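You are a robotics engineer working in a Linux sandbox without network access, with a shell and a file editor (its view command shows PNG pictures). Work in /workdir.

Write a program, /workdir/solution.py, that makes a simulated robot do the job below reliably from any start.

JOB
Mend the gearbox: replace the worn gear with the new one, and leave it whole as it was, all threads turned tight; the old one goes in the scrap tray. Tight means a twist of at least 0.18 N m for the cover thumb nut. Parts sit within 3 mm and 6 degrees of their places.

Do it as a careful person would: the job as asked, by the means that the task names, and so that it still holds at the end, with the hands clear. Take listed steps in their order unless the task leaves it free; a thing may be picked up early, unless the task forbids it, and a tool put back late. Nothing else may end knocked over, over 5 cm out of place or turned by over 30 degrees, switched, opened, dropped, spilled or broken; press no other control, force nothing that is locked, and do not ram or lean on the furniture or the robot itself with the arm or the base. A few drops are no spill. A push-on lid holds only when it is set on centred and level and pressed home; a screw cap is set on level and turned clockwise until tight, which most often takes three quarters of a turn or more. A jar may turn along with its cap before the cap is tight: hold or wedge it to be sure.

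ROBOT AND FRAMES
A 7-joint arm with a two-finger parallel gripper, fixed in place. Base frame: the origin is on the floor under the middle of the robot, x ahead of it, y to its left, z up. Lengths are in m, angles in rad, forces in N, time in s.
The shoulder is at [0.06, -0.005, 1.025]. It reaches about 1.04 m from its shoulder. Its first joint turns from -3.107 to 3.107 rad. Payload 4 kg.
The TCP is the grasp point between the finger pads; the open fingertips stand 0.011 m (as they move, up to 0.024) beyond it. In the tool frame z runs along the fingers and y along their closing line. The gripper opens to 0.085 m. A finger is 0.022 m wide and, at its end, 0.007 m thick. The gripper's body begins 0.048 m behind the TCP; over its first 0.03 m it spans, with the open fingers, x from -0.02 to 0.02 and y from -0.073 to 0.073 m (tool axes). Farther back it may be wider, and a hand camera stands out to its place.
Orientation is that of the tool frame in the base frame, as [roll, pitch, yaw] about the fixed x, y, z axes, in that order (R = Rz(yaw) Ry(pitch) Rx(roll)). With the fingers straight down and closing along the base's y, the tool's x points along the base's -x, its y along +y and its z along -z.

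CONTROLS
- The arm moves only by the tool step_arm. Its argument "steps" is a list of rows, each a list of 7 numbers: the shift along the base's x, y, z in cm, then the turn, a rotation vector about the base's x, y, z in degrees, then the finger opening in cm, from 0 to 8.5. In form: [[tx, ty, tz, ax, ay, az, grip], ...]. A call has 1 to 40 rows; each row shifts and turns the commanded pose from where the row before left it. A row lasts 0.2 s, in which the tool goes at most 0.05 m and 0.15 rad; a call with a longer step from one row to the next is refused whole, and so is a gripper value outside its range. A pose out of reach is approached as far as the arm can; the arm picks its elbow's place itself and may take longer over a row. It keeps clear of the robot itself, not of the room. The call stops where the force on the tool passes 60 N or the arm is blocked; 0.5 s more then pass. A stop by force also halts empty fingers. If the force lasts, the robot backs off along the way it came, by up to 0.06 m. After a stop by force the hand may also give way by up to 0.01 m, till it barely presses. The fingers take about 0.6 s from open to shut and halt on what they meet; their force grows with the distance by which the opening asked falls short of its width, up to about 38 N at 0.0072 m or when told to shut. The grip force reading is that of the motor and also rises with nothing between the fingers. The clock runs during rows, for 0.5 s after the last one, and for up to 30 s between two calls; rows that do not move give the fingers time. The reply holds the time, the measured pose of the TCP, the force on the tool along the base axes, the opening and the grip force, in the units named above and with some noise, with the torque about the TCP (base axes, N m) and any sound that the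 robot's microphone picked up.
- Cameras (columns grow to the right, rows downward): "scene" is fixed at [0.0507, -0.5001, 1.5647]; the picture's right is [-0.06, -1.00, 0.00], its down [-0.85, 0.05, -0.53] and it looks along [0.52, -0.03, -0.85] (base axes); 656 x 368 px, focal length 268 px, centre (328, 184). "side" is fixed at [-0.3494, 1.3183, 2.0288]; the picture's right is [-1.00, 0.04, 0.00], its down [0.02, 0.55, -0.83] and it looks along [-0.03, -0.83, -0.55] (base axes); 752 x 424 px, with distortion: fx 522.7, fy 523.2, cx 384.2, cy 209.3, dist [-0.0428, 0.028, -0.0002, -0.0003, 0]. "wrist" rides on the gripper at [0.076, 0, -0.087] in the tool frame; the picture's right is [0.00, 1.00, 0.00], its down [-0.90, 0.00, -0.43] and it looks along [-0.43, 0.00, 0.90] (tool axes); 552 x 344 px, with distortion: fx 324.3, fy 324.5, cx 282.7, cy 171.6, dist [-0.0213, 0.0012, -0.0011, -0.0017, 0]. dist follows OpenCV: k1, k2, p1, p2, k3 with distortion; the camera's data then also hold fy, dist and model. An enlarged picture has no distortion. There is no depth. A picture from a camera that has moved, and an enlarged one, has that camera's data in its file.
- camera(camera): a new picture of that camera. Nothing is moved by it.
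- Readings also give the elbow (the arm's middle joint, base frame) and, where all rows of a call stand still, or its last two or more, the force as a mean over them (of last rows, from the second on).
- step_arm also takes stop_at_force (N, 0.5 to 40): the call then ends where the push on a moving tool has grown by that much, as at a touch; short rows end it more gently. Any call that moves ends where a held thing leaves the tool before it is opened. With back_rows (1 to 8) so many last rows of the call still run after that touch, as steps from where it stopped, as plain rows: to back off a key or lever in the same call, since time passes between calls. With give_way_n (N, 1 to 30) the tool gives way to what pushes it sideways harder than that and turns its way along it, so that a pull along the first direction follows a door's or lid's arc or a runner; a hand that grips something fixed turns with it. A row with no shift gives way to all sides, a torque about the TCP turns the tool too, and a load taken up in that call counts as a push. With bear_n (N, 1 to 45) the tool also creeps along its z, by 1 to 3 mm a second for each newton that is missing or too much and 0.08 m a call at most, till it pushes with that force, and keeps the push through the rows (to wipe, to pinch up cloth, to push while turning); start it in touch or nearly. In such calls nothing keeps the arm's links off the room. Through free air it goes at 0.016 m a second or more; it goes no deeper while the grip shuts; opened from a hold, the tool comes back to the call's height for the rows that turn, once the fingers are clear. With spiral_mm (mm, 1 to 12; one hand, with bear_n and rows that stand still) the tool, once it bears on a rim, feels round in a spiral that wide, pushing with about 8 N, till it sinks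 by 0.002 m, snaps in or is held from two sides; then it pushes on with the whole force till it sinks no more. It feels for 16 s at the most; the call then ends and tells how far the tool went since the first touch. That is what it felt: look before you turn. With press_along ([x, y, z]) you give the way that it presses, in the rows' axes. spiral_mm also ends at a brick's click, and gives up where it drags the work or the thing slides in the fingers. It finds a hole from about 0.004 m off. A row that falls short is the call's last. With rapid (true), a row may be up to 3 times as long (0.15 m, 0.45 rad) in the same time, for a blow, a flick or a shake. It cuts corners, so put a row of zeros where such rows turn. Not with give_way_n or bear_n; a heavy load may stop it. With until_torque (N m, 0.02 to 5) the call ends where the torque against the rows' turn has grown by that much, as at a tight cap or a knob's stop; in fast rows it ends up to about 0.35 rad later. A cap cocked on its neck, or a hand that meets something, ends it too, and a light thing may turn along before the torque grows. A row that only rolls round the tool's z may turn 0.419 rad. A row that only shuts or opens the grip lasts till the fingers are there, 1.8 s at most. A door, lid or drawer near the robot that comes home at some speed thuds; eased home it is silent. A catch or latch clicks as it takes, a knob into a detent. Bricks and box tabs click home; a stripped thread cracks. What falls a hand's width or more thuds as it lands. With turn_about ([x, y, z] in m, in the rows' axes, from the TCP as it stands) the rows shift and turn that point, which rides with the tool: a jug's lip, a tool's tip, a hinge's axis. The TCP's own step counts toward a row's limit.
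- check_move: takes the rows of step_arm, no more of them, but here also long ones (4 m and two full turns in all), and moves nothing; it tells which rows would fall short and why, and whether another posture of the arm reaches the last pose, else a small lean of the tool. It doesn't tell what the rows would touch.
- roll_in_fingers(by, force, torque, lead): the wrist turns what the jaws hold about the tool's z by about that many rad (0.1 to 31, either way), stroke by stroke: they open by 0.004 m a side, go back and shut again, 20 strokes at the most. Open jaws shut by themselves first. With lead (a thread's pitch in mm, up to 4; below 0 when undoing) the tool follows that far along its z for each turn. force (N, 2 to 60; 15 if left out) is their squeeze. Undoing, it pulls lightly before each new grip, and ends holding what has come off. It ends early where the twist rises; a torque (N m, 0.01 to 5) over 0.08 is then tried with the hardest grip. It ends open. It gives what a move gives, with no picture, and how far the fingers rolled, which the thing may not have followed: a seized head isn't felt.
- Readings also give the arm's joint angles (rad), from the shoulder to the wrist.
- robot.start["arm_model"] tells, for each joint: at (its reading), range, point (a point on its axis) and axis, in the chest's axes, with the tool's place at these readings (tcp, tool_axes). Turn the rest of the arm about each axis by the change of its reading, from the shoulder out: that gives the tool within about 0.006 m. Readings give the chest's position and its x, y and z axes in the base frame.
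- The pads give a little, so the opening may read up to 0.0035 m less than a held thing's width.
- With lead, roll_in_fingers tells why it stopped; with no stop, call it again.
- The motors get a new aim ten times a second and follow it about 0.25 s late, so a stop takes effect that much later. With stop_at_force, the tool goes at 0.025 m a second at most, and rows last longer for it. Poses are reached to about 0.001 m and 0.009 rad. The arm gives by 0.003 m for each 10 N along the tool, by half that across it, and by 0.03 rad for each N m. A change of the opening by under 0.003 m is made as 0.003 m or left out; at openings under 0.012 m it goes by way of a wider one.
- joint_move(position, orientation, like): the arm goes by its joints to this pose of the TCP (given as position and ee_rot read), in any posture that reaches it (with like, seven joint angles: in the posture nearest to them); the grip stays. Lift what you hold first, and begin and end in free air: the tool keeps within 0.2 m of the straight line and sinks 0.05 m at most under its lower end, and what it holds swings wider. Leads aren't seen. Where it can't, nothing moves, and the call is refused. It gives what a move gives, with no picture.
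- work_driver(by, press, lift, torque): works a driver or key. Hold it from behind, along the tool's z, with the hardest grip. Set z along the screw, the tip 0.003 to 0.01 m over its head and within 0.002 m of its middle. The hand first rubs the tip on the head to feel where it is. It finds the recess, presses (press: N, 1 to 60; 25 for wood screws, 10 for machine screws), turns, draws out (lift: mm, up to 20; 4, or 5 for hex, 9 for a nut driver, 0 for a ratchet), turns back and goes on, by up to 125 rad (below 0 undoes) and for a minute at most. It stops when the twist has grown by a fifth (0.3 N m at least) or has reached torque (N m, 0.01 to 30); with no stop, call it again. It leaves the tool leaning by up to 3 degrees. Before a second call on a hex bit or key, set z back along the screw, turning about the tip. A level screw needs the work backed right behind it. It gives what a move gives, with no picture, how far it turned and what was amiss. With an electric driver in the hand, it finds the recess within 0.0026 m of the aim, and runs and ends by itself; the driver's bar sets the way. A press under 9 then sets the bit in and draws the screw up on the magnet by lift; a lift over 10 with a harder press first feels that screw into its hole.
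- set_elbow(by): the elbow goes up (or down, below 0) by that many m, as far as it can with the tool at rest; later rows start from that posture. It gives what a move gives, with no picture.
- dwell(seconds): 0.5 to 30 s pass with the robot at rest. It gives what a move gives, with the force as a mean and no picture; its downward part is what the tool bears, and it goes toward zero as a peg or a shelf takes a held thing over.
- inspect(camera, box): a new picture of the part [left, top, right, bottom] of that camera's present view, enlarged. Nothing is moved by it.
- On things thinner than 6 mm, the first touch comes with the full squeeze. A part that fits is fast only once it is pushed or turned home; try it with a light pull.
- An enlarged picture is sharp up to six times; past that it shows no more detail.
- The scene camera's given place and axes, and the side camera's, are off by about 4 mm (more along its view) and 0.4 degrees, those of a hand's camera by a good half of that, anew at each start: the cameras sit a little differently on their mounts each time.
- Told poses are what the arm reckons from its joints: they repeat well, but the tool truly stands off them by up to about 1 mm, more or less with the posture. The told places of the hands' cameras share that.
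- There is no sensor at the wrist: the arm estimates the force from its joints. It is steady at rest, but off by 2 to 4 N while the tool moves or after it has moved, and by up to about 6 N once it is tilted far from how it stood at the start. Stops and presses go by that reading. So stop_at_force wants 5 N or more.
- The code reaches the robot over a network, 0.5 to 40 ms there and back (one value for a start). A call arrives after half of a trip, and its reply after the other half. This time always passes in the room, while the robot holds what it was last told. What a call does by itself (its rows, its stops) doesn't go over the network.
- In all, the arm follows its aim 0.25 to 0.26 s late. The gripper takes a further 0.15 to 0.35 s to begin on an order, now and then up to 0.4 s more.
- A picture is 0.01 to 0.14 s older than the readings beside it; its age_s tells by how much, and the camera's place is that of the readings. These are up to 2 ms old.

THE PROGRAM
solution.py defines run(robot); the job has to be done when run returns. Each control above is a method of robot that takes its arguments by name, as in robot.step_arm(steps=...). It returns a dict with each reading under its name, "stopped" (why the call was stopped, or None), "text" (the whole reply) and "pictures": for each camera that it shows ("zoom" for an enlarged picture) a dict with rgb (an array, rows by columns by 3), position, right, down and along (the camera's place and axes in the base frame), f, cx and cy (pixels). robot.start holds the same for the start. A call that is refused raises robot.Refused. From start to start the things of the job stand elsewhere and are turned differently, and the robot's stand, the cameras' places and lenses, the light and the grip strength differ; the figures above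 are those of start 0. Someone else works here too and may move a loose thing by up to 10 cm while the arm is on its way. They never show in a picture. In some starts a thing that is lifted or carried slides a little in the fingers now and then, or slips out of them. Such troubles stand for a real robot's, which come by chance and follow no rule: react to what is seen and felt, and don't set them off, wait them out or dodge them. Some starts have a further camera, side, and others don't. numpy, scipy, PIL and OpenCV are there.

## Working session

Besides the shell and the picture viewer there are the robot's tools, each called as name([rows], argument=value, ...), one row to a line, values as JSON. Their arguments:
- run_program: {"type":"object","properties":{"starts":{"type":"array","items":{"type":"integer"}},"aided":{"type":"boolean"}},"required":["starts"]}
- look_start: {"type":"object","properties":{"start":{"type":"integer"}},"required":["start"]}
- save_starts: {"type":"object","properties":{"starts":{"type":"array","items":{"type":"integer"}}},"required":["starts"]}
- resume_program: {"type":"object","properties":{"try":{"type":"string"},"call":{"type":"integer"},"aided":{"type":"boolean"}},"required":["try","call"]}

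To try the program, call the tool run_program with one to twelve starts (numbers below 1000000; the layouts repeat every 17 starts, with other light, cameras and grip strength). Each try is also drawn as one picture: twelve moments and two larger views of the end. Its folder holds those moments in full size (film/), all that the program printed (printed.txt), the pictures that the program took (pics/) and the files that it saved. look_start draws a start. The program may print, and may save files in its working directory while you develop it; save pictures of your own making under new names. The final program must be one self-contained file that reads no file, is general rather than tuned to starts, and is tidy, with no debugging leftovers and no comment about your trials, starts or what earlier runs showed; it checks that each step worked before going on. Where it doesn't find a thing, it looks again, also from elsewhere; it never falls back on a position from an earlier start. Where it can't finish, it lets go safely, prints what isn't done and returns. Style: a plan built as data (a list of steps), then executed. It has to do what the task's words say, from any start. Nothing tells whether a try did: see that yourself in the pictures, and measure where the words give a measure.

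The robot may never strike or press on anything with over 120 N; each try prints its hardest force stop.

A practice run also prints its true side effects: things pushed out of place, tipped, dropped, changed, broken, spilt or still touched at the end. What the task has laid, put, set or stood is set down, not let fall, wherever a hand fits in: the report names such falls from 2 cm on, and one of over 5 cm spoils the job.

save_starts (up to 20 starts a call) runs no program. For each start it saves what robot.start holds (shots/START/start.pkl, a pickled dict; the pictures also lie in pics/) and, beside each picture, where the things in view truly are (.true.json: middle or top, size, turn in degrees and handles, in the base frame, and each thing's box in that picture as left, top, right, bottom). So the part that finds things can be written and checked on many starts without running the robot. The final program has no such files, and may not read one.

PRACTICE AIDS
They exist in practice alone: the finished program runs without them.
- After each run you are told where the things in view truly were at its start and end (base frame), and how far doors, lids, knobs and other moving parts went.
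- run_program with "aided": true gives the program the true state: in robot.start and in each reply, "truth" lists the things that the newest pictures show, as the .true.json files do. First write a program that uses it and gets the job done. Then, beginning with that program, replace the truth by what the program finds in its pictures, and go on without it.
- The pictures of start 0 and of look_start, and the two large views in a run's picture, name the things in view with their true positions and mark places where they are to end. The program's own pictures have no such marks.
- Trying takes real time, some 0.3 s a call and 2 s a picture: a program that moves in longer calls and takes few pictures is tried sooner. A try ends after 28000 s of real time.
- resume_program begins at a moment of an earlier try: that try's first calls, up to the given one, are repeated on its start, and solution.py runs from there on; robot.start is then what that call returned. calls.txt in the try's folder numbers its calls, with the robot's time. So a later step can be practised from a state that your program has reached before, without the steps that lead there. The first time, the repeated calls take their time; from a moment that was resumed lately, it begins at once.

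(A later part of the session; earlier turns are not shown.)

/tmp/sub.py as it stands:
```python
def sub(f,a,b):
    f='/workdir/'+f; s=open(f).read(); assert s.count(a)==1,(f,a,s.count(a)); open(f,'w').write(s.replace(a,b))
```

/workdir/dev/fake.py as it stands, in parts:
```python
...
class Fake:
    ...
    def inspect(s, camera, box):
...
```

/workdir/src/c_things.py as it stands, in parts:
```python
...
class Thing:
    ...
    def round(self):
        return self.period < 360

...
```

run_program(starts=[1036,1037,1038,1039,1040,1041,1042,1043,1044,1045,1046,1047])

```text
start 1036: the program ran to its end; ended at 798 s after 342 calls; force stops 0; side effects: none; picture: runs/032_start1036/film.png
truly, at the start (base frame, m): ice cream churn middle [0.495, -0.441, 0.827], turned -135.0 degrees; new gear middle [0.63, -0.204, 0.764], turned -129.0 degrees; green double gear middle [0.46, -0.477, 0.877], turned -135.0 degrees; brass drive pinion middle [0.499, -0.486, 0.897], turned -135.0 degrees; clear gear cover middle [0.49, -0.441, 0.907], turned -135.0 degrees; orange spacer collar middle [0.499, -0.486, 0.907], turned -135.0 degrees; red churn crank middle [0.523, -0.462, 0.934], turned -135.0 degrees; cover thumb nut middle [0.53, -0.389, 0.909], turned -135.0 degrees; cover thumb nut middle [0.433, -0.427, 0.909], turned -135.0 degrees; black crank cap middle [0.5, -0.486, 0.933], turned -135.0 degrees; worn gear middle [0.495, -0.441, 0.874], turned -135.0 degrees; icream scrap top [0.209, -0.603, 0.752], turned -139.0 degrees
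truly, at the end (base frame, m): ice cream churn middle [0.495, -0.441, 0.827], turned -135.0 degrees; new gear middle [0.495, -0.441, 0.874], turned -135.0 degrees; green double gear middle [0.459, -0.477, 0.877], turned -137.0 degrees; brass drive pinion middle [0.499, -0.486, 0.897], turned -134.0 degrees; clear gear cover middle [0.489, -0.44, 0.907], turned -135.0 degrees; orange spacer collar middle [0.499, -0.486, 0.907], turned -130.0 degrees; red churn crank middle [0.523, -0.462, 0.934], turned -135.0 degrees; cover thumb nut middle [0.529, -0.388, 0.909], turned 67.0 degrees; cover thumb nut middle [0.432, -0.427, 0.909], turned -168.0 degrees; black crank cap middle [0.499, -0.486, 0.933], turned -147.0 degrees; worn gear middle [0.21, -0.603, 0.764], turned -165.0 degrees; icream scrap top [0.209, -0.603, 0.752], turned -139.0 degrees; churn leaflet middle [0.693, -0.639, 0.881], turned -135.0 degrees; blue spares tray middle [0.638, -0.21, 0.756], turned -129.0 degrees
Done: look the work over
Done: pull off the cap
Done: lift off the crank
Done: lift off the collar
Done: unscrew the front thumb nut
Done: unscrew the left thumb nut
Done: lift off the cover
Done: take out the pinion
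Done: take out the green gear
Done: lay the worn gear in the scrap tray
Done: fit the new gear
Done: fit the green gear
Done: fit the pinion
Done: fit the cover
left thumb nut: tight at 0.45 N m
Done: screw the left thumb nut tight
front thumb nut: tight at 0.43 N m
Done: screw the front thumb nut tight
Done: fit the collar
Done: fit the crank
Done: press on the cap
Done: true up the crank
Done: check the scrap tray
Done: check the gearbox

start 1037: the program ran to its end; ended at 788 s after 335 calls; force stops 0; side effects: none; picture: runs/032_start1037/film.png
truly, at the start (base frame, m): ice cream churn middle [0.46, -0.477, 0.827], turned -135.0 degrees; new gear middle [0.595, -0.229, 0.764], turned -134.0 degrees; green double gear middle [0.424, -0.512, 0.877], turned -135.0 degrees; brass drive pinion middle [0.464, -0.522, 0.897], turned -135.0 degrees; clear gear cover middle [0.455, -0.476, 0.907], turned -135.0 degrees; orange spacer collar middle [0.464, -0.521, 0.907], turned -135.0 degrees; red churn crank middle [0.488, -0.497, 0.934], turned -135.0 degrees; cover thumb nut middle [0.495, -0.424, 0.909], turned -135.0 degrees; cover thumb nut middle [0.397, -0.462, 0.909], turned -135.0 degrees; black crank cap middle [0.464, -0.521, 0.933], turned -135.0 degrees; worn gear middle [0.46, -0.477, 0.874], turned -135.0 degrees; icream scrap top [0.199, -0.637, 0.752], turned -142.0 degrees
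truly, at the end (base frame, m): ice cream churn middle [0.46, -0.477, 0.827], turned -135.0 degrees; new gear middle [0.46, -0.477, 0.874], turned -136.0 degrees; green double gear middle [0.424, -0.512, 0.877], turned -134.0 degrees; brass drive pinion middle [0.463, -0.522, 0.897], turned -137.0 degrees; clear gear cover middle [0.454, -0.476, 0.907], turned -136.0 degrees; orange spacer collar middle [0.462, -0.523, 0.907], turned -133.0 degrees; red churn crank middle [0.488, -0.5, 0.934], turned -138.0 degrees; cover thumb nut middle [0.495, -0.424, 0.909], turned 54.0 degrees; cover thumb nut middle [0.397, -0.462, 0.909], turned 113.0 degrees; black crank cap middle [0.463, -0.522, 0.932], turned -135.0 degrees; worn gear middle [0.199, -0.637, 0.764], turned -164.0 degrees; icream scrap top [0.199, -0.637, 0.752], turned -142.0 degrees; churn leaflet middle [0.658, -0.674, 0.881], turned -135.0 degrees; blue spares tray middle [0.602, -0.236, 0.756], turned -134.0 degrees; scrap tray middle [0.199, -0.637, 0.756], turned -142.0 degrees
Done: look the work over
Done: pull off the cap
Done: lift off the crank
Done: lift off the collar
Done: unscrew the front thumb nut
Done: unscrew the left thumb nut
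Done: lift off the cover
Done: take out the pinion
Done: take out the green gear
Done: lay the worn gear in the scrap tray
Done: fit the new gear
Done: fit the green gear
Done: fit the pinion
Done: fit the cover
left thumb nut: tight at 0.47 N m
Done: screw the left thumb nut tight
front thumb nut: tight at 0.39 N m
Done: screw the front thumb nut tight
Done: fit the collar
Done: fit the crank
Done: press on the cap
Done: true up the crank
Done: check the scrap tray
Done: check the gearbox

start 1038: the program ran to its end; ended at 874 s after 373 calls; force stops 0; side effects: none; picture: runs/032_start1038/film.png
truly, at the start (base frame, m): ice cream churn middle [0.495, -0.441, 0.827], turned -135.0 degrees; new gear middle [0.651, -0.173, 0.764], turned -132.0 degrees; green double gear middle [0.46, -0.477, 0.877], turned -135.0 degrees; brass drive pinion middle [0.499, -0.486, 0.897], turned -135.0 degrees; clear gear cover middle [0.49, -0.44, 0.907], turned -135.0 degrees; orange spacer collar middle [0.499, -0.486, 0.907], turned -135.0 degrees; red churn crank middle [0.523, -0.462, 0.934], turned -135.0 degrees; cover thumb nut middle [0.53, -0.389, 0.909], turned -135.0 degrees; cover thumb nut middle [0.433, -0.427, 0.909], turned -135.0 degrees; black crank cap middle [0.5, -0.486, 0.933], turned -135.0 degrees; worn gear middle [0.495, -0.441, 0.874], turned -135.0 degrees; icream scrap top [0.269, -0.591, 0.752], turned -136.0 degrees; blue spares tray middle [0.658, -0.179, 0.756], turned -132.0 degrees
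truly, at the end (base frame, m): ice cream churn middle [0.494, -0.44, 0.827], turned -135.0 degrees; new gear middle [0.493, -0.44, 0.874], turned -135.0 degrees; green double gear middle [0.458, -0.475, 0.877], turned -138.0 degrees; brass drive pinion middle [0.497, -0.486, 0.897], turned -134.0 degrees; clear gear cover middle [0.488, -0.439, 0.907], turned -136.0 degrees; orange spacer collar middle [0.497, -0.486, 0.907], turned -129.0 degrees; red churn crank middle [0.521, -0.461, 0.934], turned -135.0 degrees; cover thumb nut middle [0.529, -0.388, 0.909], turned -38.0 degrees; cover thumb nut middle [0.431, -0.426, 0.909], turned -155.0 degrees; black crank cap middle [0.498, -0.485, 0.932], turned -131.0 degrees; worn gear middle [0.268, -0.593, 0.764], turned -167.0 degrees; icream scrap top [0.269, -0.591, 0.752], turned -136.0 degrees; churn leaflet middle [0.693, -0.639, 0.881], turned -135.0 degrees; scrap tray middle [0.269, -0.591, 0.756], turned -136.0 degrees; blue spares tray middle [0.658, -0.179, 0.756], turned -132.0 degrees
Done: look the work over
Done: pull off the cap
Done: lift off the crank
Done: lift off the collar
Done: unscrew the front thumb nut
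Done: unscrew the left thumb nut
Done: lift off the cover
Done: take out the pinion
Done: take out the green gear
Done: lay the worn gear in the scrap tray
Done: fit the new gear
Done: fit the green gear
Done: fit the pinion
cover: it does not go down on its pin
Done: fit the cover
left thumb nut: tight at 0.46 N m
Done: screw the left thumb nut tight
front thumb nut: tight at 0.32 N m
Done: screw the front thumb nut tight
Done: fit the collar
Done: fit the crank
Done: press on the cap
Done: true up the crank
Done: check the scrap tray
Done: check the gearbox

start 1039: the program ran to its end; ended at 767 s after 333 calls; force stops 0; side effects: none; picture: runs/032_start1039/film.png
truly, at the start (base frame, m): ice cream churn middle [0.424, -0.512, 0.827], turned -135.0 degrees; new gear middle [0.556, -0.27, 0.764], turned -148.0 degrees; green double gear middle [0.389, -0.547, 0.877], turned -135.0 degrees; clear gear cover middle [0.419, -0.511, 0.907], turned -135.0 degrees; orange spacer collar middle [0.429, -0.557, 0.907], turned -135.0 degrees; red churn crank middle [0.453, -0.533, 0.934], turned -135.0 degrees; cover thumb nut middle [0.46, -0.46, 0.909], turned -135.0 degrees; cover thumb nut middle [0.362, -0.498, 0.909], turned -135.0 degrees; black crank cap middle [0.429, -0.556, 0.933], turned -135.0 degrees; worn gear middle [0.424, -0.512, 0.874], turned -135.0 degrees; icream scrap top [0.131, -0.686, 0.752], turned -139.0 degrees
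truly, at the end (base frame, m): ice cream churn middle [0.424, -0.512, 0.827], turned -135.0 degrees; new gear middle [0.424, -0.512, 0.874], turned -135.0 degrees; green double gear middle [0.389, -0.547, 0.877], turned -134.0 degrees; brass drive pinion middle [0.428, -0.557, 0.897], turned -135.0 degrees; clear gear cover middle [0.419, -0.511, 0.907], turned -135.0 degrees; orange spacer collar middle [0.428, -0.557, 0.907], turned -135.0 degrees; red churn crank middle [0.452, -0.533, 0.934], turned -135.0 degrees; cover thumb nut middle [0.459, -0.46, 0.909], turned -146.0 degrees; cover thumb nut middle [0.362, -0.498, 0.909], turned -169.0 degrees; black crank cap middle [0.428, -0.556, 0.933], turned -135.0 degrees; worn gear middle [0.132, -0.687, 0.764], turned -169.0 degrees; icream scrap top [0.131, -0.686, 0.752], turned -139.0 degrees; churn leaflet middle [0.622, -0.71, 0.881], turned -135.0 degrees; blue spares tray middle [0.561, -0.278, 0.756], turned -148.0 degrees
Done: look the work over
Done: pull off the cap
Done: lift off the crank
Done: lift off the collar
Done: unscrew the front thumb nut
Done: unscrew the left thumb nut
Done: lift off the cover
Done: take out the pinion
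Done: take out the green gear
Done: lay the worn gear in the scrap tray
Done: fit the new gear
Done: fit the green gear
Done: fit the pinion
Done: fit the cover
left thumb nut: tight at 0.47 N m
Done: screw the left thumb nut tight
front thumb nut: tight at 0.40 N m
Done: screw the front thumb nut tight
Done: fit the collar
Done: fit the crank
Done: press on the cap
Done: true up the crank
Done: check the scrap tray
Done: check the gearbox

start 1040: the program ran to its end; ended at 896 s after 375 calls; force stops 0; side effects: none; picture: runs/032_start1040/film.png
truly, at the start (base frame, m): ice cream churn middle [0.424, -0.512, 0.827], turned -135.0 degrees; new gear middle [0.603, -0.226, 0.764], turned -129.0 degrees; green double gear middle [0.389, -0.547, 0.877], turned -135.0 degrees; brass drive pinion middle [0.428, -0.557, 0.897], turned -135.0 degrees; clear gear cover middle [0.419, -0.511, 0.907], turned -135.0 degrees; orange spacer collar middle [0.429, -0.557, 0.907], turned -135.0 degrees; red churn crank middle [0.453, -0.533, 0.934], turned -135.0 degrees; cover thumb nut middle [0.46, -0.46, 0.909], turned -135.0 degrees; cover thumb nut middle [0.362, -0.498, 0.909], turned -135.0 degrees; black crank cap middle [0.429, -0.556, 0.933], turned -135.0 degrees; worn gear middle [0.424, -0.512, 0.874], turned -135.0 degrees; icream scrap top [0.183, -0.657, 0.752], turned -152.0 degrees
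truly, at the end (base frame, m): ice cream churn middle [0.426, -0.51, 0.827], turned -136.0 degrees; new gear middle [0.426, -0.51, 0.874], turned -137.0 degrees; green double gear middle [0.39, -0.544, 0.877], turned -135.0 degrees; brass drive pinion middle [0.429, -0.555, 0.897], turned -137.0 degrees; clear gear cover middle [0.421, -0.509, 0.907], turned -136.0 degrees; orange spacer collar middle [0.429, -0.555, 0.907], turned -132.0 degrees; red churn crank middle [0.454, -0.531, 0.934], turned -136.0 degrees; cover thumb nut middle [0.463, -0.458, 0.909], turned -172.0 degrees; cover thumb nut middle [0.364, -0.494, 0.909], turned 172.0 degrees; black crank cap middle [0.43, -0.554, 0.933], turned -131.0 degrees; worn gear middle [0.184, -0.656, 0.764], turned -165.0 degrees; icream scrap top [0.183, -0.657, 0.752], turned -152.0 degrees; churn leaflet middle [0.622, -0.71, 0.881], turned -135.0 degrees; scrap tray middle [0.183, -0.657, 0.756], turned -152.0 degrees
Done: look the work over
Done: pull off the cap
Done: lift off the crank
Done: lift off the collar
Done: unscrew the front thumb nut
Done: unscrew the left thumb nut
Done: lift off the cover
Done: take out the pinion
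Done: take out the green gear
Done: lay the worn gear in the scrap tray
Done: fit the new gear
Done: fit the green gear
Done: fit the pinion
cover: it does not go down on its pin
cover: the fingers met something
Done: fit the cover
left thumb nut: tight at 0.39 N m
Done: screw the left thumb nut tight
front thumb nut: tight at 0.48 N m
Done: screw the front thumb nut tight
Done: fit the collar
Done: fit the crank
Done: press on the cap
Done: true up the crank
Done: check the scrap tray
Done: check the gearbox

start 1041: the program ran to its end; ended at 760 s after 333 calls; force stops 0; side effects: none; picture: runs/032_start1041/film.png
truly, at the start (base frame, m): ice cream churn middle [0.354, -0.441, 0.827], turned -135.0 degrees; new gear middle [0.492, -0.19, 0.764], turned -132.0 degrees; green double gear middle [0.318, -0.477, 0.877], turned -135.0 degrees; brass drive pinion middle [0.357, -0.486, 0.897], turned -135.0 degrees; clear gear cover middle [0.349, -0.441, 0.907], turned -135.0 degrees; orange spacer collar middle [0.358, -0.486, 0.907], turned -135.0 degrees; red churn crank middle [0.382, -0.462, 0.934], turned -135.0 degrees; cover thumb nut middle [0.389, -0.389, 0.909], turned -135.0 degrees; cover thumb nut middle [0.291, -0.427, 0.909], turned -135.0 degrees; black crank cap middle [0.358, -0.486, 0.933], turned -135.0 degrees; worn gear middle [0.354, -0.441, 0.874], turned -135.0 degrees; icream scrap top [0.123, -0.587, 0.752], turned -134.0 degrees; scrap tray middle [0.123, -0.587, 0.756], turned -134.0 degrees
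truly, at the end (base frame, m): ice cream churn middle [0.353, -0.441, 0.827], turned -135.0 degrees; new gear middle [0.354, -0.441, 0.874], turned -135.0 degrees; green double gear middle [0.318, -0.476, 0.877], turned -134.0 degrees; brass drive pinion middle [0.357, -0.487, 0.897], turned -136.0 degrees; clear gear cover middle [0.348, -0.44, 0.907], turned -136.0 degrees; orange spacer collar middle [0.356, -0.487, 0.907], turned -135.0 degrees; red churn crank middle [0.381, -0.463, 0.935], turned -136.0 degrees; cover thumb nut middle [0.389, -0.389, 0.909], turned 82.0 degrees; cover thumb nut middle [0.291, -0.427, 0.909], turned -140.0 degrees; black crank cap middle [0.357, -0.487, 0.932], turned -136.0 degrees; worn gear middle [0.121, -0.585, 0.764], turned -166.0 degrees; icream scrap top [0.123, -0.587, 0.752], turned -134.0 degrees; churn leaflet middle [0.551, -0.639, 0.881], turned -135.0 degrees; scrap tray middle [0.123, -0.587, 0.756], turned -134.0 degrees; blue spares tray middle [0.499, -0.197, 0.756], turned -132.0 degrees
Done: look the work over
Done: pull off the cap
Done: lift off the crank
Done: lift off the collar
Done: unscrew the front thumb nut
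Done: unscrew the left thumb nut
Done: lift off the cover
Done: take out the pinion
Done: take out the green gear
Done: lay the worn gear in the scrap tray
Done: fit the new gear
Done: fit the green gear
Done: fit the pinion
Done: fit the cover
left thumb nut: tight at 0.33 N m
Done: screw the left thumb nut tight
front thumb nut: tight at 0.63 N m
Done: screw the front thumb nut tight
Done: fit the collar
Done: fit the crank
Done: press on the cap
Done: true up the crank
Done: check the scrap tray
Done: check the gearbox

start 1042: the program ran to its end; ended at 808 s after 340 calls; force stops 0; side effects: none; picture: runs/032_start1042/film.png
truly, at the start (base frame, m): ice cream churn middle [0.53, -0.476, 0.827], turned -135.0 degrees; new gear middle [0.661, -0.219, 0.764], turned -133.0 degrees; green double gear middle [0.495, -0.512, 0.877], turned -135.0 degrees; brass drive pinion middle [0.534, -0.522, 0.897], turned -135.0 degrees; clear gear cover middle [0.525, -0.476, 0.907], turned -135.0 degrees; orange spacer collar middle [0.535, -0.521, 0.907], turned -135.0 degrees; red churn crank middle [0.559, -0.497, 0.934], turned -135.0 degrees; cover thumb nut middle [0.566, -0.424, 0.909], turned -135.0 degrees; cover thumb nut middle [0.468, -0.462, 0.909], turned -135.0 degrees; black crank cap middle [0.535, -0.521, 0.933], turned -135.0 degrees; worn gear middle [0.53, -0.476, 0.874], turned -135.0 degrees; icream scrap top [0.272, -0.64, 0.752], turned -139.0 degrees
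truly, at the end (base frame, m): ice cream churn middle [0.531, -0.477, 0.827], turned -135.0 degrees; new gear middle [0.531, -0.477, 0.874], turned -135.0 degrees; green double gear middle [0.495, -0.513, 0.877], turned -133.0 degrees; brass drive pinion middle [0.534, -0.522, 0.897], turned -137.0 degrees; clear gear cover middle [0.526, -0.476, 0.907], turned -136.0 degrees; orange spacer collar middle [0.534, -0.522, 0.907], turned -133.0 degrees; red churn crank middle [0.559, -0.499, 0.934], turned -137.0 degrees; cover thumb nut middle [0.566, -0.425, 0.909], turned 91.0 degrees; cover thumb nut middle [0.469, -0.463, 0.909], turned 146.0 degrees; black crank cap middle [0.535, -0.522, 0.933], turned 175.0 degrees; worn gear middle [0.273, -0.64, 0.764], turned -164.0 degrees; icream scrap top [0.272, -0.64, 0.752], turned -139.0 degrees; churn leaflet middle [0.728, -0.674, 0.881], turned -135.0 degrees; blue spares tray middle [0.669, -0.226, 0.756], turned -133.0 degrees; scrap tray middle [0.272, -0.64, 0.756], turned -139.0 degrees
Done: look the work over
Done: pull off the cap
Done: lift off the crank
Done: lift off the collar
Done: unscrew the front thumb nut
Done: unscrew the left thumb nut
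Done: lift off the cover
Done: take out the pinion
Done: take out the green gear
Done: lay the worn gear in the scrap tray
Done: fit the new gear
Done: fit the green gear
Done: fit the pinion
Done: fit the cover
left thumb nut: tight at 0.40 N m
Done: screw the left thumb nut tight
front thumb nut: tight at 0.39 N m
Done: screw the front thumb nut tight
Done: fit the collar
Done: fit the crank
Done: press on the cap
Done: true up the crank
Done: check the scrap tray
Done: check the gearbox

start 1043: the program ran to its end; ended at 1955 s after 823 calls; force stops 0; side effects: none; picture: runs/032_start1043/film.png
truly, at the start (base frame, m): ice cream churn middle [0.424, -0.441, 0.827], turned -135.0 degrees; new gear middle [0.586, -0.175, 0.764], turned -137.0 degrees; green double gear middle [0.389, -0.477, 0.877], turned -135.0 degrees; brass drive pinion middle [0.428, -0.486, 0.897], turned -135.0 degrees; clear gear cover middle [0.419, -0.44, 0.907], turned -135.0 degrees; orange spacer collar middle [0.429, -0.486, 0.907], turned -135.0 degrees; red churn crank middle [0.453, -0.462, 0.934], turned -135.0 degrees; cover thumb nut middle [0.46, -0.389, 0.909], turned -135.0 degrees; cover thumb nut middle [0.362, -0.427, 0.909], turned -135.0 degrees; black crank cap middle [0.429, -0.486, 0.933], turned -135.0 degrees; worn gear middle [0.424, -0.441, 0.874], turned -135.0 degrees; icream scrap top [0.159, -0.597, 0.752], turned -125.0 degrees
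truly, at the end (base frame, m): ice cream churn middle [0.424, -0.441, 0.827], turned -135.0 degrees; new gear middle [0.424, -0.441, 0.874], turned -135.0 degrees; green double gear middle [0.389, -0.477, 0.877], turned -139.0 degrees; brass drive pinion middle [0.428, -0.486, 0.897], turned -124.0 degrees; clear gear cover middle [0.419, -0.44, 0.907], turned -134.0 degrees; orange spacer collar middle [0.428, -0.486, 0.907], turned -137.0 degrees; red churn crank middle [0.448, -0.457, 0.932], turned -124.0 degrees; cover thumb nut middle [0.46, -0.389, 0.909], turned 176.0 degrees; cover thumb nut middle [0.362, -0.427, 0.909], turned 134.0 degrees; black crank cap middle [0.439, -0.806, 0.758], turned 137.0 degrees; worn gear middle [0.157, -0.597, 0.764], turned -165.0 degrees; icream scrap top [0.159, -0.597, 0.752], turned -125.0 degrees; blue spares tray middle [0.585, -0.181, 0.756], turned -138.0 degrees
Done: look the work over
Done: pull off the cap
Done: lift off the crank
Done: lift off the collar
Done: unscrew the front thumb nut
Done: unscrew the left thumb nut
Done: lift off the cover
Done: take out the pinion
Done: take out the green gear
Done: lay the worn gear in the scrap tray
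Done: fit the new gear
Done: fit the green gear
Done: fit the pinion
Done: fit the cover
left thumb nut: tight at 0.62 N m
Done: screw the left thumb nut tight
front thumb nut: tight at 0.60 N m
Done: screw the front thumb nut tight
Done: fit the collar
Done: fit the crank
cap: it is not where it was put
cap: the fingers missed it
cap: it does not stay where it is seen
cap: the fingers missed it
cap: it does not stay where it is seen
cap: it does not stay where it is seen
cap: it does not stay where it is seen
cap: there is no way to take it
cap: it does not stay where it is seen
cap: it does not stay where it is seen
cap: it does not stay where it is seen
cap: the fingers missed it
Stopped: the cap did not get there in 12 tries. Not done: press on the cap; true up the crank; check the scrap tray; check the gearbox.

start 1044: the program ran to its end; ended at 791 s after 340 calls; force stops 0; side effects: none; picture: runs/032_start1044/film.png
truly, at the start (base frame, m): ice cream churn middle [0.53, -0.406, 0.827], turned -135.0 degrees; new gear middle [0.663, -0.149, 0.764], turned -147.0 degrees; green double gear middle [0.495, -0.441, 0.877], turned -135.0 degrees; brass drive pinion middle [0.534, -0.451, 0.897], turned -135.0 degrees; clear gear cover middle [0.525, -0.405, 0.907], turned -135.0 degrees; orange spacer collar middle [0.535, -0.45, 0.907], turned -135.0 degrees; red churn crank middle [0.559, -0.427, 0.934], turned -135.0 degrees; cover thumb nut middle [0.566, -0.353, 0.909], turned -135.0 degrees; cover thumb nut middle [0.468, -0.392, 0.909], turned -135.0 degrees; black crank cap middle [0.535, -0.45, 0.933], turned -135.0 degrees; worn gear middle [0.53, -0.406, 0.874], turned -135.0 degrees; icream scrap top [0.254, -0.587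, 0.752], turned -118.0 degrees; scrap tray middle [0.254, -0.587, 0.756], turned -118.0 degrees
truly, at the end (base frame, m): ice cream churn middle [0.53, -0.406, 0.827], turned -135.0 degrees; new gear middle [0.53, -0.406, 0.874], turned -135.0 degrees; green double gear middle [0.495, -0.441, 0.877], turned -134.0 degrees; brass drive pinion middle [0.534, -0.451, 0.897], turned -134.0 degrees; clear gear cover middle [0.525, -0.405, 0.907], turned -135.0 degrees; orange spacer collar middle [0.534, -0.451, 0.907], turned -134.0 degrees; red churn crank middle [0.558, -0.427, 0.934], turned -134.0 degrees; cover thumb nut middle [0.565, -0.353, 0.909], turned 72.0 degrees; cover thumb nut middle [0.468, -0.392, 0.909], turned 113.0 degrees; black crank cap middle [0.535, -0.45, 0.933], turned -133.0 degrees; worn gear middle [0.252, -0.588, 0.764], turned -164.0 degrees; icream scrap top [0.254, -0.587, 0.752], turned -118.0 degrees; churn leaflet middle [0.728, -0.604, 0.881], turned -135.0 degrees; blue spares tray middle [0.668, -0.157, 0.756], turned -147.0 degrees
Done: look the work over
Done: pull off the cap
Done: lift off the crank
Done: lift off the collar
Done: unscrew the front thumb nut
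Done: unscrew the left thumb nut
Done: lift off the cover
Done: take out the pinion
Done: take out the green gear
Done: lay the worn gear in the scrap tray
Done: fit the new gear
Done: fit the green gear
Done: fit the pinion
Done: fit the cover
left thumb nut: tight at 0.60 N m
Done: screw the left thumb nut tight
front thumb nut: tight at 0.56 N m
Done: screw the front thumb nut tight
Done: fit the collar
Done: fit the crank
Done: press on the cap
Done: true up the crank
Done: check the scrap tray
Done: check the gearbox

start 1045: the program ran to its end; ended at 856 s after 350 calls; force stops 0; side effects: none; picture: runs/032_start1045/film.png
truly, at the start (base frame, m): ice cream churn middle [0.354, -0.441, 0.827], turned -135.0 degrees; new gear middle [0.505, -0.173, 0.764], turned -152.0 degrees; green double gear middle [0.318, -0.477, 0.877], turned -135.0 degrees; brass drive pinion middle [0.357, -0.486, 0.897], turned -135.0 degrees; clear gear cover middle [0.349, -0.44, 0.907], turned -135.0 degrees; orange spacer collar middle [0.358, -0.486, 0.907], turned -135.0 degrees; red churn crank middle [0.382, -0.462, 0.934], turned -135.0 degrees; cover thumb nut middle [0.389, -0.389, 0.909], turned -135.0 degrees; cover thumb nut middle [0.291, -0.427, 0.909], turned -135.0 degrees; black crank cap middle [0.358, -0.486, 0.933], turned -135.0 degrees; worn gear middle [0.354, -0.441, 0.874], turned -135.0 degrees; icream scrap top [0.102, -0.611, 0.752], turned -138.0 degrees; scrap tray middle [0.102, -0.611, 0.756], turned -138.0 degrees
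truly, at the end (base frame, m): ice cream churn middle [0.353, -0.441, 0.827], turned -136.0 degrees; new gear middle [0.353, -0.442, 0.874], turned -137.0 degrees; green double gear middle [0.318, -0.476, 0.877], turned -135.0 degrees; brass drive pinion middle [0.356, -0.487, 0.897], turned -136.0 degrees; clear gear cover middle [0.348, -0.441, 0.907], turned -136.0 degrees; orange spacer collar middle [0.356, -0.487, 0.907], turned -136.0 degrees; red churn crank middle [0.381, -0.463, 0.934], turned -137.0 degrees; cover thumb nut middle [0.389, -0.39, 0.909], turned 73.0 degrees; cover thumb nut middle [0.291, -0.427, 0.909], turned 127.0 degrees; black crank cap middle [0.356, -0.487, 0.932], turned -157.0 degrees; worn gear middle [0.101, -0.613, 0.764], turned -163.0 degrees; icream scrap top [0.102, -0.611, 0.752], turned -138.0 degrees; churn leaflet middle [0.551, -0.639, 0.881], turned -135.0 degrees; blue spares tray middle [0.509, -0.182, 0.756], turned -152.0 degrees; scrap tray middle [0.102, -0.611, 0.756], turned -138.0 degrees
Done: look the work over
Done: pull off the cap
Done: lift off the crank
Done: lift off the collar
Done: unscrew the front thumb nut
Done: unscrew the left thumb nut
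Done: lift off the cover
Done: take out the pinion
Done: take out the green gear
Done: lay the worn gear in the scrap tray
Done: fit the new gear
Done: fit the green gear
Done: fit the pinion
Done: fit the cover
left thumb nut: tight at 0.48 N m
Done: screw the left thumb nut tight
front thumb nut: tight at 0.64 N m
Done: screw the front thumb nut tight
Done: fit the collar
Done: fit the crank
Done: press on the cap
Done: true up the crank
Done: check the scrap tray
Done: check the gearbox

start 1046: the program ran to its end; ended at 782 s after 327 calls; force stops 0; side effects: none; picture: runs/032_start1046/film.png
truly, at the start (base frame, m): ice cream churn middle [0.53, -0.406, 0.827], turned -135.0 degrees; new gear middle [0.675, -0.136, 0.764], turned -133.0 degrees; green double gear middle [0.495, -0.441, 0.877], turned -135.0 degrees; brass drive pinion middle [0.534, -0.451, 0.897], turned -135.0 degrees; clear gear cover middle [0.525, -0.405, 0.907], turned -135.0 degrees; orange spacer collar middle [0.535, -0.45, 0.907], turned -135.0 degrees; red churn crank middle [0.559, -0.427, 0.934], turned -135.0 degrees; cover thumb nut middle [0.566, -0.353, 0.909], turned -135.0 degrees; cover thumb nut middle [0.468, -0.392, 0.909], turned -135.0 degrees; black crank cap middle [0.535, -0.45, 0.933], turned -135.0 degrees; worn gear middle [0.53, -0.406, 0.874], turned -135.0 degrees; icream scrap top [0.24, -0.57, 0.752], turned -128.0 degrees
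truly, at the end (base frame, m): ice cream churn middle [0.53, -0.405, 0.827], turned -136.0 degrees; new gear middle [0.531, -0.405, 0.874], turned -136.0 degrees; green double gear middle [0.495, -0.44, 0.877], turned -135.0 degrees; brass drive pinion middle [0.534, -0.451, 0.897], turned -137.0 degrees; clear gear cover middle [0.526, -0.405, 0.907], turned -136.0 degrees; orange spacer collar middle [0.534, -0.451, 0.907], turned -134.0 degrees; red churn crank middle [0.559, -0.427, 0.934], turned -137.0 degrees; cover thumb nut middle [0.566, -0.353, 0.909], turned 73.0 degrees; cover thumb nut middle [0.468, -0.391, 0.909], turned -94.0 degrees; black crank cap middle [0.534, -0.45, 0.933], turned -149.0 degrees; worn gear middle [0.238, -0.568, 0.764], turned -165.0 degrees; icream scrap top [0.24, -0.57, 0.752], turned -128.0 degrees; churn leaflet middle [0.728, -0.604, 0.881], turned -135.0 degrees; blue spares tray middle [0.683, -0.143, 0.756], turned -133.0 degrees
Done: look the work over
Done: pull off the cap
Done: lift off the crank
Done: lift off the collar
Done: unscrew the front thumb nut
Done: unscrew the left thumb nut
Done: lift off the cover
Done: take out the pinion
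Done: take out the green gear
Done: lay the worn gear in the scrap tray
Done: fit the new gear
Done: fit the green gear
Done: fit the pinion
Done: fit the cover
left thumb nut: tight at 0.52 N m
Done: screw the left thumb nut tight
front thumb nut: tight at 0.29 N m
Done: screw the front thumb nut tight
Done: fit the collar
Done: fit the crank
Done: press on the cap
Done: true up the crank
Done: check the scrap tray
Done: check the gearbox

start 1047: the program ran to its end; ended at 771 s after 335 calls; force stops 0; side effects: none; picture: runs/032_start1047/film.png
truly, at the start (base frame, m): ice cream churn middle [0.46, -0.335, 0.827], turned -135.0 degrees; new gear middle [0.631, -0.048, 0.764], turned -134.0 degrees; green double gear middle [0.424, -0.371, 0.877], turned -135.0 degrees; brass drive pinion middle [0.463, -0.38, 0.897], turned -135.0 degrees; clear gear cover middle [0.455, -0.334, 0.907], turned -135.0 degrees; orange spacer collar middle [0.464, -0.38, 0.907], turned -135.0 degrees; red churn crank middle [0.488, -0.356, 0.934], turned -135.0 degrees; cover thumb nut middle [0.495, -0.283, 0.909], turned -135.0 degrees; cover thumb nut middle [0.397, -0.321, 0.909], turned -135.0 degrees; black crank cap middle [0.464, -0.38, 0.933], turned -135.0 degrees; worn gear middle [0.46, -0.335, 0.874], turned -135.0 degrees; icream scrap top [0.166, -0.509, 0.752], turned -149.0 degrees
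truly, at the end (base frame, m): ice cream churn middle [0.459, -0.335, 0.827], turned -135.0 degrees; new gear middle [0.459, -0.335, 0.874], turned -135.0 degrees; green double gear middle [0.424, -0.37, 0.877], turned -134.0 degrees; brass drive pinion middle [0.463, -0.381, 0.897], turned -136.0 degrees; clear gear cover middle [0.454, -0.334, 0.907], turned -135.0 degrees; orange spacer collar middle [0.463, -0.381, 0.907], turned -136.0 degrees; red churn crank middle [0.487, -0.357, 0.934], turned -136.0 degrees; cover thumb nut middle [0.495, -0.283, 0.909], turned 119.0 degrees; cover thumb nut middle [0.397, -0.321, 0.909], turned -143.0 degrees; black crank cap middle [0.463, -0.38, 0.932], turned -128.0 degrees; worn gear middle [0.165, -0.513, 0.764], turned 179.0 degrees; icream scrap top [0.166, -0.509, 0.752], turned -149.0 degrees; churn leaflet middle [0.657, -0.533, 0.881], turned -135.0 degrees
Done: look the work over
Done: pull off the cap
Done: lift off the crank
Done: lift off the collar
Done: unscrew the front thumb nut
Done: unscrew the left thumb nut
Done: lift off the cover
Done: take out the pinion
Done: take out the green gear
Done: lay the worn gear in the scrap tray
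Done: fit the new gear
Done: fit the green gear
Done: fit the pinion
Done: fit the cover
left thumb nut: tight at 0.58 N m
Done: screw the left thumb nut tight
front thumb nut: tight at 0.58 N m
Done: screw the front thumb nut tight
Done: fit the collar
Done: fit the crank
Done: press on the cap
Done: true up the crank
Done: check the scrap tray
Done: check the gearbox
```

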